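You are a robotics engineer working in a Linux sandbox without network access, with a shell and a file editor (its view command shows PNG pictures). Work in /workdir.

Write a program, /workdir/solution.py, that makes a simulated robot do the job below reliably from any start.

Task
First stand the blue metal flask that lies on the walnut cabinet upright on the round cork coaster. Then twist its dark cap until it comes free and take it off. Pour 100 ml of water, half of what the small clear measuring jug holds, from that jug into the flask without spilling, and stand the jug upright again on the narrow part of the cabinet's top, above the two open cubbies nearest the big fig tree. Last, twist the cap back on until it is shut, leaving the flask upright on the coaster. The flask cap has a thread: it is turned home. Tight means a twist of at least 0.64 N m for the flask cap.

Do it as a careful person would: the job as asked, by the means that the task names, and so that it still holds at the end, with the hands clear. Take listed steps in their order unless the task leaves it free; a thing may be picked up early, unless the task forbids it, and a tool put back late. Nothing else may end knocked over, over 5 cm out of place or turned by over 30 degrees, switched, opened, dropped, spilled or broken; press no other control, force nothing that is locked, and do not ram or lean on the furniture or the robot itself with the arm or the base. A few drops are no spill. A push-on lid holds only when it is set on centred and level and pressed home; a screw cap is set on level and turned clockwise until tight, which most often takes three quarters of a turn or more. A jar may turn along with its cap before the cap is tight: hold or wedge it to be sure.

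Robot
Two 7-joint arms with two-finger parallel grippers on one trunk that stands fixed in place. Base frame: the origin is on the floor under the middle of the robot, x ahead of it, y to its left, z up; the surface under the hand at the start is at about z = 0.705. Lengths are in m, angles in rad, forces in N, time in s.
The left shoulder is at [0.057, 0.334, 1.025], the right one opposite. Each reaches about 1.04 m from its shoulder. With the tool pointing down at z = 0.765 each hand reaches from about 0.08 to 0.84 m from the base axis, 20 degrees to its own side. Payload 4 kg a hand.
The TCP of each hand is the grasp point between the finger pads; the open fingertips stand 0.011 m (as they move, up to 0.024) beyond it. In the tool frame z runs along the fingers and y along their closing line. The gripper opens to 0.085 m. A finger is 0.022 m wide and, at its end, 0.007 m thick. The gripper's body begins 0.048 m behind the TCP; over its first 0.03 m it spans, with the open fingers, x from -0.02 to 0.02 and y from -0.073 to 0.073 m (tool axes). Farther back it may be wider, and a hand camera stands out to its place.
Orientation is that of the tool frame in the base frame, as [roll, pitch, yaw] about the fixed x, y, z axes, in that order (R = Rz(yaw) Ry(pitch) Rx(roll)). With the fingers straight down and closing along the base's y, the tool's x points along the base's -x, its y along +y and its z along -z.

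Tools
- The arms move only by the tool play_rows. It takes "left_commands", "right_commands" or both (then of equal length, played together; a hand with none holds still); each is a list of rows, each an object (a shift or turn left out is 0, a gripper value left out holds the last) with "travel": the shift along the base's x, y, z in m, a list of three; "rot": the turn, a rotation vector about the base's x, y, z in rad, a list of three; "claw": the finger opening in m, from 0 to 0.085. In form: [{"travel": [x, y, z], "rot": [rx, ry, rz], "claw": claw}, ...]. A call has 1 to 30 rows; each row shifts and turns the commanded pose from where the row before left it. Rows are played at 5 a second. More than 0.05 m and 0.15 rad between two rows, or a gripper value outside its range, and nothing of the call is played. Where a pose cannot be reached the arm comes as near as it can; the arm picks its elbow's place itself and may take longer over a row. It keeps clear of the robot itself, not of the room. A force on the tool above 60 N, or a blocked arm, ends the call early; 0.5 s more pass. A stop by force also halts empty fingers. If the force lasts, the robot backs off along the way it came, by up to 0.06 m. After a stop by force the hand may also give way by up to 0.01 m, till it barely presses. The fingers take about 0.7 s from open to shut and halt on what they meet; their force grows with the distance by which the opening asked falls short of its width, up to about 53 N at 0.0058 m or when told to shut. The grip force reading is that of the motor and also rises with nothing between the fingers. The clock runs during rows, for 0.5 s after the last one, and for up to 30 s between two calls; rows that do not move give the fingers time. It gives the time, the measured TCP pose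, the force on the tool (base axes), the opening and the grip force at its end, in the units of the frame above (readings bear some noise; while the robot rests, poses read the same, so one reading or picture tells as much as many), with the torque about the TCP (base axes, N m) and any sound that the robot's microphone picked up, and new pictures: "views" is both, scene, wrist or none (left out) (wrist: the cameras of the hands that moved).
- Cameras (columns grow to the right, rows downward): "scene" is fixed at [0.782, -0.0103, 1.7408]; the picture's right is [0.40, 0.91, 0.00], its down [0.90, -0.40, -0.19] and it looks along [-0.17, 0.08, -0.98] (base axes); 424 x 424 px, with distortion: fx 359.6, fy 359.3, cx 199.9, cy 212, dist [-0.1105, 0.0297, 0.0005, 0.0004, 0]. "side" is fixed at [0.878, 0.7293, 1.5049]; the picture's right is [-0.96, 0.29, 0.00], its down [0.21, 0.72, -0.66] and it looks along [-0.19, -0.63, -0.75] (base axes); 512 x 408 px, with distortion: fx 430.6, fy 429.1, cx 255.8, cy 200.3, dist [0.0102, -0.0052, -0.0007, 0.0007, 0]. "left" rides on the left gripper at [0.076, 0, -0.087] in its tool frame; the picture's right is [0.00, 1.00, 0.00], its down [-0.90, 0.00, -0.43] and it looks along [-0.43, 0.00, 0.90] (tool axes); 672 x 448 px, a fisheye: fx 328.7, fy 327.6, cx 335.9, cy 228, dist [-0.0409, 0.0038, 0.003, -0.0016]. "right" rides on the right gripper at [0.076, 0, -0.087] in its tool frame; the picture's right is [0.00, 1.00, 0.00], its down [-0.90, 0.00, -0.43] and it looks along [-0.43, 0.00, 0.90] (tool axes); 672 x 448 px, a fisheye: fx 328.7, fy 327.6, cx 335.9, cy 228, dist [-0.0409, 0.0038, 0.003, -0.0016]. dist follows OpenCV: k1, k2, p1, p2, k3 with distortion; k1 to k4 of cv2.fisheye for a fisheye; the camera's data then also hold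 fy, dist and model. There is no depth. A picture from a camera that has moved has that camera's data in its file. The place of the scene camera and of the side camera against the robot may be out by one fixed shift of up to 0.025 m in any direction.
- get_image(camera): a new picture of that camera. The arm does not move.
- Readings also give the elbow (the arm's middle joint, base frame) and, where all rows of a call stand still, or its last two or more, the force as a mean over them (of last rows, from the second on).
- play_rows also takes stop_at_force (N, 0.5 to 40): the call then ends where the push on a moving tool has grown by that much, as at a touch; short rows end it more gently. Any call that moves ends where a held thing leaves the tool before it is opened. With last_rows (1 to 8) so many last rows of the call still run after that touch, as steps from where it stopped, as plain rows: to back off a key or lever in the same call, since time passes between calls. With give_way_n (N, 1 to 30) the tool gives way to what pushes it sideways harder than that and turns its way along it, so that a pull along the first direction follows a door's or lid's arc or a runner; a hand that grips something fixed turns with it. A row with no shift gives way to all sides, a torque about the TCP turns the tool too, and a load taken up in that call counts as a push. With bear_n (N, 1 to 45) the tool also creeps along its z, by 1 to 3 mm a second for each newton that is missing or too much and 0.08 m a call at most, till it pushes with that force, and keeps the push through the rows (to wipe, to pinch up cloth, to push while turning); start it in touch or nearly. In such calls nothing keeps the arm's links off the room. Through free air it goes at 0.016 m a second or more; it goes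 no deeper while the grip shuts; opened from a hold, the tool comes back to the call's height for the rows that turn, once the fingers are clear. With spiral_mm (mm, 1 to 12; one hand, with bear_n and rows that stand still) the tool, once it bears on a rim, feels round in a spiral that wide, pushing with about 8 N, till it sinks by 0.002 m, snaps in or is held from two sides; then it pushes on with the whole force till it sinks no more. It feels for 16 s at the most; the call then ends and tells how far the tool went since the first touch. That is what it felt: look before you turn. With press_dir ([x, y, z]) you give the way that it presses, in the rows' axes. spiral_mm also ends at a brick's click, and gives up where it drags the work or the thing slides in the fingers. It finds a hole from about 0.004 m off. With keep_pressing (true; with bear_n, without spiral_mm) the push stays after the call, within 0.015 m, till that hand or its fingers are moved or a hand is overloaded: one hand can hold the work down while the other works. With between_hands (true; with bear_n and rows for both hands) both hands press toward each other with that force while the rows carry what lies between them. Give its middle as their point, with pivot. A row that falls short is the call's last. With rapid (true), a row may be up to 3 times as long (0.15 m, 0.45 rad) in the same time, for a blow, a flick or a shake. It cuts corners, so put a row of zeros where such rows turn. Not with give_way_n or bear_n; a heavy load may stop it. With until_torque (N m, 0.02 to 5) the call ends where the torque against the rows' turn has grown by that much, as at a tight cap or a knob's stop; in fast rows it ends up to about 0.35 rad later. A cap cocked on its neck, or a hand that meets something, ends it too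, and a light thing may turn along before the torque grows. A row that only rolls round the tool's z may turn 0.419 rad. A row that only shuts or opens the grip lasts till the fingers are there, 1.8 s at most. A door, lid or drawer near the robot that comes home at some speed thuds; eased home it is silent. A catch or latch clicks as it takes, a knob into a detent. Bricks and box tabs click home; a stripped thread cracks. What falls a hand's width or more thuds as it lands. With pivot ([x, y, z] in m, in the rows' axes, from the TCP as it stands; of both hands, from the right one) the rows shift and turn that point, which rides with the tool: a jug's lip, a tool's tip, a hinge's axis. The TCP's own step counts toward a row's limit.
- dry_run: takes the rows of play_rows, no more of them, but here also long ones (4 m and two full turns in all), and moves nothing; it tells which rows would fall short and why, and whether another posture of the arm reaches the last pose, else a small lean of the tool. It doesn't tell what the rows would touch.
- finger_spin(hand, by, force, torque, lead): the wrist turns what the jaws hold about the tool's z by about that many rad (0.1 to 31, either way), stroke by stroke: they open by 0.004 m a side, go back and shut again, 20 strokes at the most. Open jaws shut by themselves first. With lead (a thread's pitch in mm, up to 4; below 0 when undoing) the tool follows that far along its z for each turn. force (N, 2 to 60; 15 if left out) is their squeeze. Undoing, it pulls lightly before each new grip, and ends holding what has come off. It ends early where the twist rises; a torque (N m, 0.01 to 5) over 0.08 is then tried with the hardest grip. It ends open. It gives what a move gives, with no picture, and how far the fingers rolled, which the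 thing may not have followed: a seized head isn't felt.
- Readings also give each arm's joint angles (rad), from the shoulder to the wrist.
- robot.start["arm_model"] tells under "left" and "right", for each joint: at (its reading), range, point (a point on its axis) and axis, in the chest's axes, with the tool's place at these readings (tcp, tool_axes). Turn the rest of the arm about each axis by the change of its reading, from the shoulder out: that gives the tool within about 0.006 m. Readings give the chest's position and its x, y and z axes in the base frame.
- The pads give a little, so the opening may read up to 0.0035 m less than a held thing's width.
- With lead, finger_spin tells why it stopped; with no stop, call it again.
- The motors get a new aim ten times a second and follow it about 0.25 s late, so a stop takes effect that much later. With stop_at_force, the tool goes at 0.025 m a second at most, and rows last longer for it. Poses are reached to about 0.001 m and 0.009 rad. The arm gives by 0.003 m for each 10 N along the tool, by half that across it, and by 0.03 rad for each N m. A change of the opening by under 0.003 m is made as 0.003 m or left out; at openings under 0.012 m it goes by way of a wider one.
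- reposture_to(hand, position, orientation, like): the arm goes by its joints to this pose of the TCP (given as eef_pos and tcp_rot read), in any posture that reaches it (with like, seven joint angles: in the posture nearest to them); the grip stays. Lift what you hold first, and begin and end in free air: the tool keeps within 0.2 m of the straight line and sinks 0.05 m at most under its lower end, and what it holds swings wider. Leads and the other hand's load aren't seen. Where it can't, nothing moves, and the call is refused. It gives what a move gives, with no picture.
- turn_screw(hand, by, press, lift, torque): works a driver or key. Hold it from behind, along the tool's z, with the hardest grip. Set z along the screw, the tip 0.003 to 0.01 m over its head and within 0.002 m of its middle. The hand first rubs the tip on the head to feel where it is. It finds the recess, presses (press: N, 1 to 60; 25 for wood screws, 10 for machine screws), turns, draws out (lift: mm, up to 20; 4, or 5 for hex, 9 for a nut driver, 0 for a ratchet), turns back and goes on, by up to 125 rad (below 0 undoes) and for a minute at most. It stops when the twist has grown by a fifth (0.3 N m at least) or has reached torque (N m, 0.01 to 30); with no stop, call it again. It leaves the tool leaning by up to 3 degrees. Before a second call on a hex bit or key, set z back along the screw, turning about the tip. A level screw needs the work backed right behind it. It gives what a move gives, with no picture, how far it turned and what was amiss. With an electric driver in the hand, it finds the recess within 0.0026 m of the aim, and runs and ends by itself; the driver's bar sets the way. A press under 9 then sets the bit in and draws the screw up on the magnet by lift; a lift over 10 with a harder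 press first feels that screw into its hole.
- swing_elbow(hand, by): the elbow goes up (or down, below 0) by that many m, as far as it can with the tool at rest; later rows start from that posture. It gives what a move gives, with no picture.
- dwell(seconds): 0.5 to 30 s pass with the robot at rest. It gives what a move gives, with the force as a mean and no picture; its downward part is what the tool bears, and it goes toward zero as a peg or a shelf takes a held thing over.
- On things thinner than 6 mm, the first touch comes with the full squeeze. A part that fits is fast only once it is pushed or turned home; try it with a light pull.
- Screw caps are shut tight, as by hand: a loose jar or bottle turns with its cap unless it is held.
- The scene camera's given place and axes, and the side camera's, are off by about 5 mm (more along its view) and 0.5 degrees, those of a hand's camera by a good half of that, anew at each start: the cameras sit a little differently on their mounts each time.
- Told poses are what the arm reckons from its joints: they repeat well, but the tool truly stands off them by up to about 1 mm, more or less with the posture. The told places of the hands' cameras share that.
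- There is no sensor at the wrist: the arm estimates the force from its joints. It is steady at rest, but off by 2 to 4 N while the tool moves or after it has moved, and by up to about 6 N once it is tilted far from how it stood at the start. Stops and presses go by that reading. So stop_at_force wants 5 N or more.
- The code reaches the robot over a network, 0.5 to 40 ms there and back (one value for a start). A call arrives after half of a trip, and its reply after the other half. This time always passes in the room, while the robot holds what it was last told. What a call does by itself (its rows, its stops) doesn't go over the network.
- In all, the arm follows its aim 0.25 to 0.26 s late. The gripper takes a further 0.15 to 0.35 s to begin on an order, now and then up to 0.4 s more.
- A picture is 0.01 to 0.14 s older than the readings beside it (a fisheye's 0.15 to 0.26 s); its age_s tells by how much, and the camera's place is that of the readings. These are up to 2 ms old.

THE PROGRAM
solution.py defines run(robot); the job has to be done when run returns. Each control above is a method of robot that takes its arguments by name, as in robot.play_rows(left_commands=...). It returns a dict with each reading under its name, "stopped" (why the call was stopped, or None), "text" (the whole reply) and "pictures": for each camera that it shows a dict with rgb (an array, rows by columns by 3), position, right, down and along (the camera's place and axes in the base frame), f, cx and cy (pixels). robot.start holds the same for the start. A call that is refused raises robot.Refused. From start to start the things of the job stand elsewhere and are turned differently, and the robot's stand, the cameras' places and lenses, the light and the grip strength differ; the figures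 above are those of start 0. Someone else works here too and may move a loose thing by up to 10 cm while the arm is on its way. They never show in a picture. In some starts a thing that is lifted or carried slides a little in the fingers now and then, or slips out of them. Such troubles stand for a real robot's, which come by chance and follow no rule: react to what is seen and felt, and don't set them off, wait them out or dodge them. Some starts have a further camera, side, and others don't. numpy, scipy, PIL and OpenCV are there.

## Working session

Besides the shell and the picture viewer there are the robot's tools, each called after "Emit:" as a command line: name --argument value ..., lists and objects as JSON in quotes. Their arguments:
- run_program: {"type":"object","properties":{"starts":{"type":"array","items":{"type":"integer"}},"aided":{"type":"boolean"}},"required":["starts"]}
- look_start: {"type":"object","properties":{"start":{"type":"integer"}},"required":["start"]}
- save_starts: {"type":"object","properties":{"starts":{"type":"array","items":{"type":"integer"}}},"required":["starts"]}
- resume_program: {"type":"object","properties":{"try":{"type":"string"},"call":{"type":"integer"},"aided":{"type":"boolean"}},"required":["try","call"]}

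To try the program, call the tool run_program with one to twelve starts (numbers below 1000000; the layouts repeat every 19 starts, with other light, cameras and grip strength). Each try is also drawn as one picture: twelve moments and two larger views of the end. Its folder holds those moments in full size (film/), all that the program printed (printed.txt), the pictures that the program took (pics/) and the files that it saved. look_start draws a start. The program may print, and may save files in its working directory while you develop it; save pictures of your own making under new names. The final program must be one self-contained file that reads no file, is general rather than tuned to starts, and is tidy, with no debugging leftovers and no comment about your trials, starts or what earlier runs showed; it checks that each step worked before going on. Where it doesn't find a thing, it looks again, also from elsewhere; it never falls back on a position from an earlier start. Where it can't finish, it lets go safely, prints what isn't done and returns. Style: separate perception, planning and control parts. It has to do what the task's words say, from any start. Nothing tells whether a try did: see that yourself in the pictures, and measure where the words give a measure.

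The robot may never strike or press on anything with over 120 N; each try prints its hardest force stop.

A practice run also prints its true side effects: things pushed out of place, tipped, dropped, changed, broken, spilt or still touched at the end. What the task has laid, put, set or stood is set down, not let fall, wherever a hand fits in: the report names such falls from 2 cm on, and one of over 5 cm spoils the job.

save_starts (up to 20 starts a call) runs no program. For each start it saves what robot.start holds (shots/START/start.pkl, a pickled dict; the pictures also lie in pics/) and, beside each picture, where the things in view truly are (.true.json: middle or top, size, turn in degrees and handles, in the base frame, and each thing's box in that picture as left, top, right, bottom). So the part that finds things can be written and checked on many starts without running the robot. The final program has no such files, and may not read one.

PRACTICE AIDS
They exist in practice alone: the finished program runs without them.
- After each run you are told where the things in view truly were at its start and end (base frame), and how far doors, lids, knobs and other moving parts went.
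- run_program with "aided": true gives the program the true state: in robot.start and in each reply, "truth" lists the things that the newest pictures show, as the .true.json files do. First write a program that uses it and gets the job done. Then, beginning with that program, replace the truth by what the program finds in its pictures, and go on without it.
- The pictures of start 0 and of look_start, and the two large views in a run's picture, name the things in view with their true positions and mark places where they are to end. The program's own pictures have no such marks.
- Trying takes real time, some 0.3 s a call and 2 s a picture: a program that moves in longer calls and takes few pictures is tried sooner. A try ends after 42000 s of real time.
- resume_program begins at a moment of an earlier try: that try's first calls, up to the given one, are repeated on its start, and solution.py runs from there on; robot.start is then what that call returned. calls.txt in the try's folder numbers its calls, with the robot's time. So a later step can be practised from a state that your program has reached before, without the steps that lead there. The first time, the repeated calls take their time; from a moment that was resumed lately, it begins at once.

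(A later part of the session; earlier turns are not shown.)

```bash
cd /workdir; cat src/35_moves*
```

```text
# ----------------------------------------------------------------------------------------------
# Planning: grips, and the routes for each part of the job
# ----------------------------------------------------------------------------------------------

class Grip:
    """How a hand takes a thing: the tool's pose in the thing's frame, the opening before, and the width held.

    approach tells from how far back along its fingers, and from how much higher, the hand comes.
    """

    def __init__(self, thing, tool, opening, width, cost=0.0, approach=(0.10, 0.0)):
        self.thing, self.tool, self.opening, self.width = thing, tool, opening, width
        self.cost, self.approach, self.weight, self.unslid = cost, approach, WEIGHTS[thing], self

    @property
    def balls(self):
        return moved_balls(inverse(self.tool), SHAPES[self.thing])

    def before(self, T):
        return shifted(backed(T, self.approach[0]), self.approach[1] * UP)

    @property
    def has_slid(self):
        return differs(self.tool, self.unslid.tool, 0.005, 0.1)

    def slid_to(self, tool):
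        slid = copy.copy(self)
        slid.tool = tool
        return slid


def spread(step, limit):
    """Angles about zero, the smallest first."""
    return rad(sorted(range(-limit, limit + 1, step), key=abs))


def round_grips(thing, height, pitches):
    return [Grip(thing, pose(height * UP, facing(0, rad(pitch))), FULL_OPEN, 2 * FLASK_R, 0.1 * rank)
            for rank, pitch in enumerate(pitches)]


def turning_grips(pitches, cost, short=0.003, approach=(0.10, 0.0)):
    """Grips on the cap with the hand either way up; at a pitch below zero the hand comes from its open end."""
    tools = (pose(CAP_H / 2 * UP, facing(0, rad(pitch), roll)) for pitch in pitches for roll in (0, np.pi))
    return [Grip("cap", backed(tool, short), FULL_OPEN, 2 * FLASK_R, cost, approach) for tool in tools]


def handle_grip(yaw, pitch, height, opening, width, cost):
    on_handle = pose((HANDLE_X, 0, height), turn(y=-HANDLE_SLANT) @ facing(rad(yaw), rad(pitch)))
    return Grip("jug", backed(on_handle, 0.006), opening, width, cost)


def rim_grip(angle, side, pitch):
    on_wall = pose((jug_radius(0.128), 0, 0.134), turn(y=rad(5)) @ facing(side * np.pi / 2, rad(pitch)))
    return Grip("jug", pose(R=turn(z=rad(angle))) @ on_wall, 0.04, 0.007, 0.8 + (60 - pitch) / 50, (0.0, 0.07))


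STAND_GRIPS = round_grips("flask", 0.14, (20, 30, 10, 40, 0))
HOLD_GRIPS = round_grips("flask", 0.06, (12, 20))
CAP_GRIPS = round_grips("cap", CAP_H - 0.019, (35, 45, 30, 60))
RIGHTING_GRIPS, UPENDING_GRIPS = turning_grips((35, 55), 0.0), turning_grips((-35, -55, -70), 6.0)
LEVEL_GRIPS = turning_grips((0,), 2.0, 0.008, (0.04, 0.055))
POUR_GRIPS = [handle_grip(yaw, pitch, 0.085, 0.032, 0.010, 0.1 * rank)
              for rank, pitch in enumerate((20, 10, 30)) for yaw in (-90, 90)]
JUG_GRIPS = (POUR_GRIPS + [handle_grip(0, pitch, 0.10, 0.05, 0.021, 0.5) for pitch in (30, 15, 50)]
             + [rim_grip(sign * angle, side, pitch) for pitch in (60, 50, 75) for angle in range(50, 151, 20)
                for sign in (1, -1) for side in (1, -1)])

# Shifts out of a tight place: away from the shoulder, to the left, and up.
OUTLETS = [(-0.03, 0, 0.12), (-0.12, 0, 0.08), (-0.10, 0, 0.22), (0, 0, 0.14), (0.06, 0, 0.13),
           (0, 0.05, 0.14), (0, -0.05, 0.14), (0.05, 0.08, 0.08), (0.05, -0.08, 0.08)]


def cap_seat(flask):
    return flask @ pose((FLASK_H - CAP_H) * UP)


def pouring_pose(flask, azimuth, tilt):
    """The jug at this tilt: its lip closes in on the mouth, and stays over it once water can run."""
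    tilts = (0, rad(40), POUR_READY)
    short, above = np.interp(tilt, tilts, (0.075, 0.035, 0.008)), np.interp(tilt, tilts, (0.045, 0.035, 0.020))
    R = turn(z=azimuth) @ turn(y=tilt)
    return pose(flask[:3, 3] + (MOUTH_H + above) * UP - short * level(azimuth) - R @ JUG_LIP, R)


class Planner:
    """Routes for one arm in a given world, past the given bodies of the other arm."""

    def __init__(self, chain, world, bodies=None):
        self.chain, self.world, self.bodies = chain, world, bodies

    def room(self, **changes):
        return Room(self.world.but(**changes), self.bodies)

    def heading(self, point):
        return bearing(point - self.chain.shoulder)

    def feasible(self, *legs):
        return Route(legs).rate(self.chain)

    def reach(self, grip, place):
        T = place @ grip.tool
        return Leg([grip.before(T), T], self.room(**{grip.thing: place}), grip.opening,
                   hand_room=self.room(**{grip.thing: None}))

    def leave(self, grip, place):
        return self.reach(grip, place).reversed()

    def carry(self, grip, places, aloft=False):
        """A thing that stands right at the wall may be lifted along it."""
        room, load_room, cabinet = self.room(**{grip.thing: None}), self.room(**{grip.thing: None}), self.world.cabinet
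        escape = len(places) > 1 and not aloft
        if escape and places[0][2, 3] < TOP_Z + 0.045:
            shape = moved_balls(places[0], SHAPES[grip.thing])
            hindmost = ((shape[:, :3] - cabinet.origin) @ cabinet.back + shape[:, 3]).max()
            load_room.wall = max(room.wall, hindmost + 0.013)
        return Leg([P @ grip.tool for P in places], room, grip.width, grip, None, load_room, aloft, escape)

    def upright_ways(self, A, B):
        """Places of a thing on its way from A to B: straight, by a detour, or over everything."""
        low = max(A[2, 3], B[2, 3], TOP_Z + 0.04)
        off_wall = -0.01 * self.world.cabinet.back * (A[2, 3] < TOP_Z + 0.02)
        a, b = shifted(at_height(A, low), off_wall), at_height(B, low)
        middle = between(a, b, [0.5])[0]
        yield 0.0, [A, a, b, B]
        for detour in (0.10, -0.10, 0.20):
            yield abs(detour), [A, a, shifted(middle, -detour * level(self.heading(middle[:3, 3]))), b, B]
        yield 0.4, [A, a, at_height(a, TOP_Z + 0.28), at_height(B, TOP_Z + 0.28), B]

    def daring(self, grip, way):
        """Whether the way takes a jug that could swing in this grip high above the top or out to its edge."""
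        if grip.thing != "jug" or grip.unslid in POUR_GRIPS:
            return False
        feet = densify(way, 0.03, np.pi)[:, :3, 3]
        margins = self.world.cabinet.margin(feet)
        return feet[:, 2].max() > TOP_Z + 0.06 or margins.min() < min(0.04, margins[0] - 0.012)

    def turned_places(self, grip, foot, step, limit):
        """Upright places at this foot, by how far they turn the hand from the arm's own heading."""
        for offset in spread(step, limit):
            yield abs(offset), standing(foot, self.heading(foot) + offset - bearing(grip.tool[:3, 2]))

    def looks(self, target, distance, dips, outward, opening):
        """Poses of an empty hand whose camera looks at the target from this distance, about this steeply."""
        for offset, (rank, dip), roll in itertools.product(spread(20, 40), enumerate(rad(dips)), (0, np.pi)):
            yaw = self.heading(target) + self.chain.inward * outward + offset
            R = facing(yaw, dip - np.cos(roll) * CAMERA_DIP, roll)
            T = pose(target - R @ (CAMERA_AT + distance * CAMERA_ALONG), R)
            yield Route([Leg([T], self.room(), opening)], (0.3 + 2 * abs(outward)) * abs(offset) + 0.2 * rank)

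    def turnovers(self, grip, start, goals):
        """Legs that swing the held thing through the air into one of these goals, and take the hand away from it."""
        T, heights = start @ grip.tool, (0.25, 0.33) if grip.thing == "flask" else (0.08, 0.13, 0.2)
        goals = (pair for pair in goals if self.feasible(self.leave(grip, pair[1])))
        for turned, goal in goals:
            for height, long_way in itertools.product(heights, (False, True)):
                swing = sweep(at_height(T, TOP_Z + height), at_height(goal @ grip.tool, TOP_Z + height), long_way)
                places = [key @ inverse(grip.tool) for key in swing]
                yield Route([self.carry(grip, [start, places[0]]), self.carry(grip, places, aloft=True),
                             self.carry(grip, [places[-1], goal]), self.leave(grip, goal)],
                            grip.cost + 0.3 * turned, grip=grip, goal=goal)

    def stand_ups(self, grip, start, spot):
        return self.turnovers(grip, start, self.turned_places(grip, spot, 15, 45))

    def flask_moves(self, spot):
        """Take the flask, lying or standing, and stand it on this spot."""
        flask = self.world.flask
        for grip in STAND_GRIPS:
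            for place in [flask] if lies(flask) else [P for _, P in self.turned_places(grip, flask[:3, 3], 20, 40)]:
                take = self.reach(grip, place)
                if self.feasible(take):
                    moves = self.stand_ups(grip, place, spot) if lies(flask) else self.puts(grip, place, [spot])
                    yield from best_routes(self.chain, (route.after(take) for route in moves), enough=3)

    def holds(self, station=None):
        """Take the standing flask low on its body; with a station, also carry it there."""
        for grip in HOLD_GRIPS:
            for turned, place in self.turned_places(grip, self.world.flask[:3, 3], 15, 60):
                take = self.reach(grip, place)
                if station is None:
                    yield Route([take], grip.cost + 0.2 * turned, grip=grip, place=place, goal=place)
                elif self.feasible(take):
                    yield from (r.after(take, place=place) for r in self.puts(grip, place, [station], False))

    def aside(self, foot, yaw):
        """A shift off the flask that keeps over the top: back toward the hand, or else out to the arm's own side."""
        shifts = [-0.10 * level(yaw + self.chain.inward * angle) for angle in rad([0, 30, 60, 90])]
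        return max(shifts, key=lambda shift: min(self.world.cabinet.margin(foot + shift), 0.08))

    def twists(self, grips):
        """Strokes about the flask's axis from one turn of the hand to another, and the cap's way off its seat."""
        flask, bare = self.world.flask, self.room(flask=None)
        opened = self.room(capped=False)
        heading = self.heading(flask[:3, 3])
        for width, grip, middle in itertools.product(rad([90, 70, 50, 35, 25]), grips, spread(10, 60)):
            yaws = heading + middle + width * np.linspace(-0.5, 0.5, 5)
            keys = [cap_seat(standing(flask[:3, 3], yaw)) @ grip.tool for yaw in yaws]
            lifted = [shifted(key, 0.05 * UP) for key in keys[::-1]]
            away = shifted(lifted[-1], self.aside(flask[:3, 3], yaws[0]))
            to_and_fro = [*keys, *keys[-2::-1], *keys[1:]]
            strokes = Leg([grip.before(keys[0]), *to_and_fro], self.room(), FULL_OPEN, hand_room=bare)
            strokes.least_bend = 0.3
            yield Route([strokes,
                         Leg([keys[-1], lifted[0]], opened, grip.width, grip, bare, bare),
                         Leg([*lifted, away], opened, grip.width, grip)],
                        grip.cost + (np.pi / 2 - width) + 0.2 * abs(middle), grip=grip, yaws=(yaws[0], yaws[-1]))

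    def cap_takes(self, grips):
        """Take the cap from where it stands upright on the top."""
        for grip in grips if stands(self.world.cap) else []:
            for turned, place in self.turned_places(grip, self.world.cap[:3, 3], 20, 60):
                yield Route([self.reach(grip, place), self.carry(grip, [place, shifted(place, 0.1 * UP)])],
                            grip.cost + 0.2 * turned, grip=grip, place=place)

    def cap_spots(self):
        """Free spots out of the way of the flask, first those that are handy for this arm and far from the edges."""
        handy = self.chain.shoulder + 0.66 * level(self.heading(self.world.seat) - self.chain.inward * rad(25))
        spots = [spot for spot in self.free_spots("cap", 0.06) if span(spot, self.world.seat) > 0.2]
        return sorted(spots, key=lambda spot: span(spot, handy) + 2 * max(0.12 - self.world.cabinet.margin(spot), 0))

    def cap_puts(self, grip, start):
        """Stand the cap that hangs over the flask on the top; it comes down as soon as there is room, and goes low."""
        for spot in self.cap_spots():
            distance = span(spot, start[:3, 3])
            for (turned, goal), out in itertools.product(self.turned_places(grip, spot, 30, 30), (0.13, 0.18, 1.0)):
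                high = at_height(between(start, goal, [min(out / distance, 1)])[0], start[2, 3])
                way = [high, at_height(high, TOP_Z + 0.04), at_height(goal, TOP_Z + 0.04), goal]
                cost = 0.2 * turned + 5 * min(out, distance) - 8 * min(self.world.cabinet.margin(high[:3, 3]), 0.12)
                yield Route([self.carry(grip, way), self.leave(grip, goal)], cost, grip=grip, goal=goal)

    def cap_moves(self, spots):
        """Take the cap and stand it on one of these spots."""
        for take in best_routes(self.chain, self.cap_takes(CAP_GRIPS)):
            moves = self.puts(take.grip, take.place, spots)
            yield from best_routes(self.chain, (route.after(take.legs[0]) for route in moves), enough=2)

    def cap_places(self, grip, cap):
        """The cap in this place under the turns about its own axis that suit the grip, by how far they are off."""
        if lies(cap):
            return [(abs(spin), cap @ pose(R=turn(z=spin))) for spin in spread(20, 20)]
        foot = at_height(cap, TOP_Z)[:3, 3]
        square = [(0.0, standing(foot, bearing(self.world.cabinet.back)))]
        places = square if grip in LEVEL_GRIPS else self.turned_places(grip, foot, 20, 40)
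        return [(turned, place if stands(cap) else turned_over(place)) for turned, place in places]

    def cap_swings(self, cap, grips, ends):
        """Take the cap from this place and swing it over into one of these."""
        for grip in grips:
            for turned, place in self.cap_places(grip, cap):
                take = self.reach(grip, place)
                if self.feasible(take):
                    moves = self.turnovers(grip, place, (pair for end in ends for pair in self.cap_places(grip, end)))
                    routes = (route.after(take, cost=route.cost + 0.5 * turned) for route in moves)
                    yield from best_routes(self.chain, routes, enough=2)

    def cap_turns(self):
        """Take a cap that has tipped over and stand it upright.

        Failing that, stand it upside down at the front edge: there a level hand can take it and roll it over.
        """
        cap, cabinet = self.world.cap, self.world.cabinet
        spots = self.free("cap", cabinet.point(0.042 - cabinet.HALF_DEPTH, np.linspace(-0.2, 0.2, 9)))
        edge = [pose(spot) for spot in sorted(spots, key=lambda spot: span(spot, cap[:3, 3]))]
        yield from self.cap_swings(cap, RIGHTING_GRIPS, [pose(spot) for spot in self.cap_spots()[:5]])
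        yield from self.cap_swings(cap, LEVEL_GRIPS, edge)
        rolls = filter(None, (best(self.cap_swings(turned_over(end), LEVEL_GRIPS, [end])) for end in edge))
        yield from self.cap_swings(cap, UPENDING_GRIPS, [turned_over(roll.goal) for roll in ranked(rolls, len(edge))])

    def tilt(self, grip, azimuth):
        places = [pouring_pose(self.world.flask, azimuth, tilt) for tilt in (0, rad(40), POUR_READY, POUR_STEEPEST)]
        return Leg([P @ grip.tool for P in places], self.room(jug=None), grip.width, grip,
                   load_room=self.room(jug=None, flask=None))

    def tilts(self, grip, start):
        """Bring the held jug to the flask and tip it."""
        for turned, place in self.turned_places(grip, self.world.flask[:3, 3], 12, 72):
            azimuth = bearing(place[:3, 0])
            tilt = self.tilt(grip, azimuth)
            if self.feasible(tilt):
                for detour, way in self.upright_ways(start, pouring_pose(self.world.flask, azimuth, 0)):
                    yield Route([self.carry(grip, way), tilt], grip.cost + detour + 0.1 * turned,
                                grip=grip, azimuth=azimuth)

    def pours(self):
        """Take the jug where it stands and pour from it."""
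        for grip in POUR_GRIPS:
            take = self.reach(grip, self.world.jug)
            if self.feasible(take):
                yield from best_routes(self.chain, (r.after(take) for r in self.tilts(grip, self.world.jug)), enough=4)

    def puts(self, grip, start, goals, leave=True):
        """Stand the held thing on one of these goals: whole poses, or spots where any turn will do."""
        for rank, spot in enumerate(goals):
            for turned, goal in [(0.0, spot)] if spot.ndim == 2 else self.turned_places(grip, spot, 15, 60):
                end = self.leave(grip, goal)
                if self.feasible(self.carry(grip, [goal]), end):
                    for detour, way in self.upright_ways(start, goal):
                        cost = grip.cost + detour + 0.2 * turned + 0.03 * rank + 3 * self.daring(grip, way)
                        yield Route([self.carry(grip, way)] + [end] * leave, cost, grip=grip, goal=goal)

    def free_spots(self, thing, margin, narrow_only=False):
        return self.free(thing, self.world.cabinet.spots(margin, narrow_only))

    def free(self, thing, spots):
        """Those of the spots on which this thing would stand well clear of all else."""
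        radius = JUG_RIM_R if thing == "jug" else FLASK_R
        gaps = self.room(**{thing: None}).clearance((spots + 0.03 * UP)[:, None], radius, False)
        return spots[(gaps > 0.04) & (span(spots, self.world.seat) > COASTER_R + radius + 0.05)]

    def jug_spots(self):
        """Free spots on the narrow top, those near its middle first."""
        middle = self.world.cabinet.point(-0.02, 0.08)
        return sorted(self.free_spots("jug", 0.085, True), key=lambda spot: span(spot, middle))

    def jug_moves(self):
        """Take the jug and stand it on the narrow top."""
        for grip in JUG_GRIPS:
            take = self.reach(grip, self.world.jug)
            if self.feasible(take):
                moves = self.puts(grip, self.world.jug, self.jug_spots())
                yield from best_routes(self.chain, (route.after(take) for route in moves), enough=2)

    def stagings(self, pourer):
        """Move the jug to a place and a turn from which the pourer can take it and pour; daring ways come last."""
        jug = self.world.jug
        takes = best_routes(self.chain, (Route([self.reach(g, jug)], g.cost, grip=g) for g in JUG_GRIPS), enough=12)
        handy = pourer.chain.shoulder + 0.68 * level(pourer.heading(self.world.seat) - pourer.chain.inward * rad(22))
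        spots = sorted(self.free_spots("jug", 0.085), key=lambda spot: span(spot, handy))
        for daring, foot, side in itertools.product((False, True), spots[:40:4], POUR_GRIPS[:2]):
            for turned, goal in pourer.turned_places(side, foot, 25, 75):
                moves = (Route([take.legs[0], self.carry(take.grip, way), self.leave(take.grip, goal)],
                               take.cost + detour + 0.2 * turned + 3 * daring, grip=take.grip, goal=goal)
                         for take in takes[:6] if self.feasible(self.leave(take.grip, goal))
                         for detour, way in self.upright_ways(jug, goal) if self.daring(take.grip, way) == daring)
                for move in best_routes(self.chain, moves, enough=3)[:1]:
                    pour = next(Planner(pourer.chain, pourer.world.but(jug=goal), pourer.bodies).pours(), None)
                    if pour:
                        move.score += pour.score
                        yield move

    def outlets(self, q, T, opening, load):
        """Straight ways from a pose into freer air: where each ends, and the posture there."""
        yield T, q
        for shift in OUTLETS:
            end = shifted(T, turn(z=self.heading(T[:3, 3])) @ shift)
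            way = Route([Leg([T, end], self.room(), opening, load, escape=True)])
            if way.rate(self.chain, q):
                yield end, way.postures[-1]

    def transit(self, q, T, route, opening, load):
        """A way from the posture q and pose T to the route's start: poses, then postures (or none), then poses."""
        room = self.room()
        ends = (q, T), (route.postures[0], route.start)
        pairs = list(itertools.product(*(itertools.islice(self.outlets(*end, opening, load), 4) for end in ends)))
        pairs.sort(key=lambda pair: gap(T, pair[0][0])[0] + gap(route.start, pair[1][0])[0])
        for long_way, ((A, _), (B, _)) in itertools.product((False, True), pairs):
            keys = [T, *sweep(A, B, long_way), route.start]
            whole = Route([Leg(keys, room, opening, load, escape=True), *route.legs], route.cost)
            if whole.rate(self.chain, q) and whole.score > route.score - 0.7:
                return keys, None, None
        for lift, ((A, a), (B, b)) in itertools.product((0.0, 0.3), pairs):
            raised = lift * np.eye(7)[1]
            stops = [a, a - raised, b - raised, b] if lift else [a, b]
            postures = np.concatenate([np.linspace(*ends, 25) for ends in zip(stops, stops[1:])])
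            tools, joints, _ = self.chain.forward(postures)
            leg, arm_gaps = Leg([], room, opening, load), room.arm_clearance(joints)
            needed = np.clip(min(leg.tool_clearance(tools[[0, -1]]), *arm_gaps[[0, -1]]) - 0.008, 0.02, 0.045)
            borne = self.chain.strain(postures, joints, tools, load).max() < self.chain.LIFTS_NM
            if borne and min(leg.tool_clearance(tools), arm_gaps.min()) > needed:
                return [T, A], stops, [B, route.start]
        return None
```

```bash
cd /workdir; cat src/40_control* src/45_crew*
```

```text
# ----------------------------------------------------------------------------------------------
# Control: moving the arms and checking that they got there
# ----------------------------------------------------------------------------------------------

class Trouble(Exception):
    """A step did not work."""


class Refusal(Trouble):
    """The robot would not make a move; nothing has moved."""


# Paces: the largest shift (m) and turn (rad) of one row.
FREE, LOADED, LEVEL, NEAR = (0.045, 0.14), (0.03, 0.12), (0.02, 0.08), (0.012, 0.06)
CREEP, POURING = (0.003, 0.03), (0.005, 0.011)


def paced(keys, pace):
    """Poses for rows through the keys, easing in and out of each bend."""
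    poses, run = [], [keys[0]]
    for A, B, C in zip(keys, keys[1:], [*keys[2:], None]):
        run.append(B)
        if C is None or np.linalg.norm(B[:3, 3] - A[:3, 3] - (C[:3, 3] - B[:3, 3])) > 0.005:
            ends = np.cumsum([0] + [max(np.divide(gap(*pair), pace)) + 1e-9 for pair in zip(run, run[1:])])
            if ends[-1] > 0.02:
                weights = np.minimum(1, 0.4 * (1 + np.arange(int(np.ceil(ends[-1] + 1.6)))))
                weights = np.minimum(weights, weights[::-1])
                for s in np.cumsum(weights) / weights.sum() * ends[-1]:
                    i = min(np.searchsorted(ends, s), len(ends) - 1) - 1
                    poses.extend(between(run[i], run[i + 1], [(s - ends[i]) / (ends[i + 1] - ends[i])]))
            run = [B]
    return poses


class Arm:
    """One arm: its readings, the pose it was last told, and what it holds.

    engaged is the grip by which the fingers stand about a thing; grip is set only while they hold it.
    """

    def __init__(self, robot, hand, arms):
        self.robot, self.hand, self.arms = robot, hand, arms
        self.chain, self.calls = Chain(robot.start, hand), 0
        self.read(robot.start)
        self.aim, self.grip, self.engaged, self.taken_from = self.pose, None, None, None

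    def read(self, reply):
        def reading(name):
            return np.array(reply[f"{self.hand}_{name}"], float)
        self.pose = pose(reading("eef_pos"), Rotation.from_euler("xyz", reading("tcp_rot")).as_matrix())
        self.q, self.opening = reading("joint angles"), float(reading("opening"))

    def call(self, control, **arguments):
        """Tells why the robot stopped, if it did; both arms then aim at where they are."""
        try:
            reply = getattr(self.robot, control)(**arguments)
        except self.robot.Refused as refusal:
            raise Refusal(f"the {self.hand} arm refused {control}: {refusal}") from refusal
        self.calls += 1
        for arm in self.arms.values():
            arm.read(reply)
            if reply["stopped"]:
                arm.aim = arm.pose
        return reply["stopped"]

    @property
    def held(self):
        """Pose of the held thing."""
        return self.pose @ inverse(self.grip.tool)

    def misses(self, grip):
        """Whether the fingers have shut further than the thing would let them."""
        return self.opening < 0.6 * grip.width - 0.002

    def play(self, poses, **options):
        """One row to each pose; tells why the robot stopped, if it did."""
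        poses = densify([self.aim, *poses], 0.049, 0.148)[1:]
        for k in range(0, len(poses), 30):
            part = [self.aim, *poses[k:k + 30]]
            rows = [{"travel": (B[:3, 3] - A[:3, 3]).tolist(), "rot": rotation_between(A, B).tolist()}
                    for A, B in zip(part, part[1:])]
            stopped = self.call("play_rows", **{self.hand + "_commands": rows}, **options)
            self.aim = self.pose if stopped else part[-1]
            if self.grip and self.misses(self.grip):
                thing, self.grip = self.grip.thing, None
                raise Trouble(f"the {thing} slipped out of the {self.hand} hand")
            if stopped:
                return stopped
        return None

    def go(self, keys, pace, **options):
        return self.play(paced([self.aim, *keys], pace), **options)

    def check_arrival(self, distance, angle):
        if differs(self.pose, self.aim, distance, angle):
            self.go([self.pose], NEAR)
            self.aim = self.pose
            raise Trouble(f"the {self.hand} hand did not get where it should")

    def move(self, keys, pace):
        """Goes through the keys and makes sure of the last."""
        stopped = self.go(keys, pace)
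        if stopped:
            raise Trouble(f"the {self.hand} hand was {stopped}")
        self.check_arrival(0.015, 0.08)
        if differs(self.pose, keys[-1], 0.0018, 0.02):
            self.aim = self.pose
            self.go(keys[-1:], NEAR)

    def lower(self, T, force):
        """Creeps down to T unless something bears the hand up first; a stop counts once it is felt twice."""
        stop = np.inf
        while self.go([T], CREEP, stop_at_force=force) and stop - self.pose[2, 3] > 0.003:
            stop = self.pose[2, 3]
            if stop - T[2, 3] < 0.006:
                break

    def feel_for_hole(self):
        """Presses down lightly and circles until the held thing sinks."""
        self.play([self.aim] * 3, bear_n=10, spiral_mm=6, press_dir=(-UP).tolist())
        self.aim = self.pose

    def reposture(self, stops, goal):
        """Goes by the joints through these postures, in pieces short enough to keep to the checked path."""
        ahead = [q for a, b in zip(stops, stops[1:]) for q in np.linspace(a, b, 2 + int(np.abs(b - a).max() / 1.6))[1:]]
        while ahead:
            T = self.chain.forward(ahead[0][None])[0][0] if len(ahead) > 1 else goal
            try:
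                stopped = self.call("reposture_to", hand=self.hand, position=T[:3, 3].tolist(), like=ahead[0].tolist(),
                                    orientation=roll_pitch_yaw(T))
            except Refusal:
                if np.abs(ahead[0] - self.q).max() < 0.4:
                    raise
                ahead.insert(0, (ahead[0] + self.q) / 2)
                continue
            self.aim = self.pose if stopped else T
            if stopped:
                raise Trouble(f"the {self.hand} arm was {stopped}")
            ahead.pop(0)

    def claw(self, opening):
        if abs(opening - self.opening) > 0.002:
            self.call("play_rows", **{self.hand + "_commands": [{"claw": opening}]})

    def enter(self, grip, T):
        """Brings the open fingers about a thing."""
        self.engaged = grip
        self.move([grip.before(T), T], NEAR)

    def close(self):
        """Shuts the fingers; True if they hold something of the right width."""
        self.claw(0.0)
        holds = self.opening < self.engaged.width + 0.007 and not self.misses(self.engaged)
        self.grip = self.engaged if holds else None
        return holds

    def release(self):
        self.grip = None
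        self.claw(self.engaged.opening)

    def let_go(self):
        """Opens the fingers and draws them back."""
        self.release()
        grip, self.engaged = self.engaged, None
        self.move([grip.before(self.aim)], NEAR)

    def wait(self, seconds):
        self.call("dwell", seconds=seconds)

    def swing(self, foot, yaws, rise, step, **options):
        """Turns the hand about the axis of a flask with its foot here, from one yaw to another, rising on the way."""
        count = max(2, int(np.ceil(abs(yaws[1] - yaws[0]) / step)))
        tool = (self.grip or self.engaged).tool
        poses = [cap_seat(standing(foot + f * rise * UP, yaws[0] + f * (yaws[1] - yaws[0]))) @ tool
                 for f in np.arange(1, count + 1) / count]
        stopped = self.play(poses, **options)
        self.check_arrival(0.015, 0.25)
        return stopped
# ----------------------------------------------------------------------------------------------
# Control: both arms with their eyes
# ----------------------------------------------------------------------------------------------

class Crew:
    """Moving about, looking for things, taking them and setting them down."""

    def __init__(self, robot):
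        self.arms = {}
        self.arms.update({hand: Arm(robot, hand, self.arms) for hand in HANDS})
        self.eyes, self.world = Eyes(robot, self.arms), None

    def partner(self, arm):
        return self.arms[other(arm.hand)]

    def nearest(self, point):
        return sorted(self.arms.values(), key=lambda arm: span(arm.chain.shoulder, point))

    def planner(self, arm, past_partner=False):
        """Plans leave out the other arm, which makes way, unless it is at work or they are to go past it."""
        partner = self.partner(arm)
        if not past_partner and not partner.engaged:
            return Planner(arm.chain, self.world)
        bodies = arm_bodies(partner.chain, partner.q, partner.opening, partner.grip if self.hangs(partner) else None)
        return Planner(arm.chain, self.world, bodies)

    def hangs(self, arm):
        """Whether the hand holds something that nothing else bears."""
        thing = arm.grip and arm.grip.thing
        return bool(thing) and getattr(self.world, thing) is None and not (thing == "cap" and self.world.capped)

    def ablest(self, routes, favoured=None):
        """The arm that does best on the routes that routes(planner) offers; None if neither can go any."""
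        plans = {arm: best(routes(Planner(arm.chain, self.world))) for arm in self.arms.values()}
        able = [arm for arm in plans if plans[arm]]
        return max(able, key=lambda arm: plans[arm].score + 0.5 * (arm is favoured), default=None)

    # Moving about

    def make_way(self, arm, route):
        """Sends the other arm aside if this arm's route comes near it; False if it finds no way."""
        partner = self.partner(arm)
        swept = arm_bodies(arm.chain, route.postures[::3], FULL_OPEN, route.legs[-1].load)
        own = arm_bodies(partner.chain, partner.q, partner.opening)
        gaps = np.linalg.norm(own[:, None, :3] - swept[:, :3], axis=2) - own[:, 3:] - swept[:, 3]
        return bool(partner.engaged) or gaps.min() > 0.06 or self.stand_by(partner, swept)

    def travel(self, arm, routes, make_way=True):
        """Goes to the start of the first of these routes to which there is a way; None if there is none."""
        for route in routes:
            if make_way and not self.make_way(arm, route):
                continue
            way = self.planner(arm, True).transit(arm.q, arm.aim, route, arm.opening, arm.grip)
            if way:
                (out, postures, back), pace = way, LEVEL if arm.grip else FREE
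                arm.move(out, pace)
                with contextlib.suppress(Refusal):
                    if postures:
                        arm.reposture(postures, back[0])
                        arm.move(back, pace)
                    return route
        return None

    def travel_to(self, arm, routes, what):
        route = self.travel(arm, routes)
        if route is None:
            raise Trouble(f"the {arm.hand} hand finds no way to {what}")
        return route

    def onward(self, arm, routes, what, enough=6, suits=lambda route: True):
        """The best of these routes from the posture that the arm is in, if possible one that suits."""
        routes = best_routes(arm.chain, routes, arm.q, enough=enough)
        for route in itertools.chain(filter(suits, routes), routes):
            if self.make_way(arm, route):
                return route
        raise Trouble(f"the {arm.hand} hand finds no way to {what}")

    def look_at(self, arm, target, distances, dips, outward=0.0, keep_off=None):
        planner = self.planner(arm, True)
        if keep_off is not None:
            planner.bodies = np.concatenate([planner.bodies, keep_off + [0, 0, 0, 0.05]])
        looks = itertools.chain(*(planner.looks(target, d, dips, outward, arm.opening) for d in distances))
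        return self.travel(arm, best_routes(arm.chain, looks, near=arm.q, enough=10), False) is not None

    def stand_by(self, arm, keep_off=None):
        """Takes a hand out of the way, to where its camera sees the coaster and what stands on it."""
        distances = max(0.5, span(self.world.seat, arm.chain.shoulder) - 0.5) + np.array([0, 0.12, 0.25, 0.4])
        return any(self.look_at(arm, self.world.seat, distances, (48, 38, 58, 28), rad(outward), keep_off)
                   for outward in (45, 70, 20))

    # Looking

    def sees(self, camera, thing, anywhere=False):
        """Looks for a thing with one camera. From afar, only a clear change of its place is taken over."""
        found, known = self.eyes.locate(thing, self.world, camera, anywhere), getattr(self.world, thing)
        if found is None:
            return False
        doubt = 0.025 if camera == "scene" else 0.012 * (self.eyes.distance(camera, found) > 0.48)
        if known is None or not doubt or differs(found, known, doubt, 14 * doubt):
            setattr(self.world, thing, found)
        return True

    def glance(self):
        """Checks from above that what was left on the top is still in its place."""
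        for thing in ("flask", "jug", "cap"):
            if getattr(self.world, thing) is not None:
                self.sees("scene", thing)
        if self.world.flask is None or span(self.world.flask[:3, 3], self.world.seat) > 0.03:
            self.sees("scene", "coaster")

    def find(self, thing, *arms):
        """Looks for a thing from where these hands and the scene camera are, and then from elsewhere."""
        if not any(self.sees(camera, thing) for camera in (*(arm.hand for arm in arms), "scene")):
            self.search(thing)

    def look_closely(self, thing):
        """Measures a thing, and the coaster with it, from close by."""
        middle = apply(getattr(self.world, thing), (0.02 if thing == "cap" else 0.09) * UP)
        for arm in self.nearest(middle):
            if self.look_at(arm, middle, (0.30, 0.38, 0.46), (65, 55, 45)):
                self.find(thing, arm)
                self.sees(arm.hand, "coaster")
                return

    def search(self, thing):
        """Goes round with a free hand's camera: to where the thing was last seen, then over the whole top."""
        known, cabinet = getattr(self.world, thing), self.world.cabinet
        targets = [cabinet.point(*spot) for spot in ((0, -0.2), (0, 0.12), (-0.3, -0.45))]
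        for target in targets if known is None else [known[:3, 3], *targets]:
            for arm in self.nearest(target):
                if not arm.engaged and self.look_at(arm, target + 0.05 * UP, (0.42, 0.55, 0.7), (60, 45, 35)):
                    if self.sees(arm.hand, thing, True) or self.sees("scene", thing, True):
                        return
        raise Trouble(f"the {thing} is not to be seen")

    def gauge(self):
        """The water (ml) in the standing jug, once two low looks through its wall agree on it; else None."""
        readings = []
        for outward in rad([0, 30, -30, 50]):
            middle = apply(self.world.jug, 0.04 * UP)
            arms = self.nearest(middle)
            arm = next((arm for arm in arms if self.look_at(arm, middle, (0.23, 0.29), (24, 19), outward)), None)
            seen = arm and self.sees(arm.hand, "jug") and self.eyes.gauge(self.world, arm.hand)
            if seen:
                earlier = min(readings, key=lambda reading: abs(reading - seen), default=np.inf)
                if abs(earlier - seen) < 6:
                    return (earlier + seen) / 2
                readings.append(seen)
        return None

    def track(self, arm):
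        """Measures how the held thing sits in the fingers."""
        seen = self.eyes.track(arm.grip.thing, self.world, arm, HANDS if arm.grip.thing == "jug" else [arm.hand])
        if seen is not None:
            arm.grip = arm.grip.slid_to(inverse(seen) @ arm.pose)

    # Taking and setting down

    def take(self, arm, thing, plan):
        """Goes to a thing, looks whether it is still there, and grips it; plan() offers the routes."""
        for attempt in range(5):
            route, planned = self.travel_to(arm, plan(), f"the {thing}"), getattr(self.world, thing)
            arm.claw(route.grip.opening)
            if not self.sees(arm.hand, thing) and attempt < 2:
                self.search(thing)
                continue
            place = getattr(self.world, thing)
            if differs(planned, place, 0.015, rad(10)):
                self.glance()
                continue
            arm.enter(route.grip, place @ inverse(planned) @ route.legs[0].keys[-1])
            if arm.close():
                setattr(self.world, thing, None)
                arm.taken_from = arm.held
                return route
            arm.let_go()
        raise Trouble(f"the {thing} could not be gripped")

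    def lift(self, arm):
        """Raises the held thing off the top, a little away from the wall, and sees how it hangs."""
        if arm.held[2, 3] < TOP_Z + 0.02:
            arm.move([shifted(arm.aim, 0.03 * UP - 0.005 * self.world.cabinet.back)], NEAR)
        self.track(arm)

    def turn_over(self, arm, routes, pace):
        """Swings the held thing through the air until it hangs over its goal; gives that goal."""
        route = self.onward(arm, routes, f"turn the {arm.grip.thing} over")
        arm.move([key for leg in route.legs[:2] for key in leg.keys[1:]], pace)
        return route.goal

    def set_down(self, arm, goal):
        """Lowers the held thing, which hangs over its goal, until it is borne there; the hand keeps hold.

        A stop higher up than expected is believed only when it comes again on a new try.
        """
        thing = arm.grip.thing
        self.track(arm)
        for leeway in (0.008, 0.04, 0.04):
            arm.move([shifted(goal @ arm.grip.tool, 0.035 * UP)], NEAR)
            arm.lower(shifted(goal @ arm.grip.tool, -0.002 * UP), 10)
            self.track(arm)
            if abs(lean(arm.held) - lean(goal)) < rad(4) and arm.held[2, 3] < goal[2, 3] + leeway:
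                setattr(self.world, thing, settled(thing, arm.held, self.world))
                return
        raise Trouble(f"the {thing} does not come to stand")

    def carry(self, arm, goals, what, leave=True, **choice):
        """Takes the held thing to one of these goals and stands it there."""
        self.lift(arm)
        route = self.onward(arm, self.planner(arm).puts(arm.grip, arm.held, goals, leave), what, **choice)
        arm.move(route.legs[0].keys[1:-1], LEVEL)
        self.set_down(arm, route.goal)
        if leave:
            arm.let_go()

    def unload(self, arm):
        """Frees a hand; what hangs in it is stood where it came from, or else on a free spot."""
        if self.hangs(arm) and arm.held[2, 3] < TOP_Z + 0.25:
            with contextlib.suppress(Trouble):
                arm.move([shifted(arm.aim, 0.04 * UP)], NEAR)
        if self.hangs(arm):
            thing = arm.grip.thing
            spots = sorted(self.planner(arm).free_spots(thing, 0.085), key=lambda spot: span(spot, arm.held[:3, 3]))
            sources = [] if arm.taken_from is None else [arm.taken_from]
            self.carry(arm, sources + spots[:30], f"a place for the {thing}")
        elif arm.engaged:
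            arm.let_go()
```

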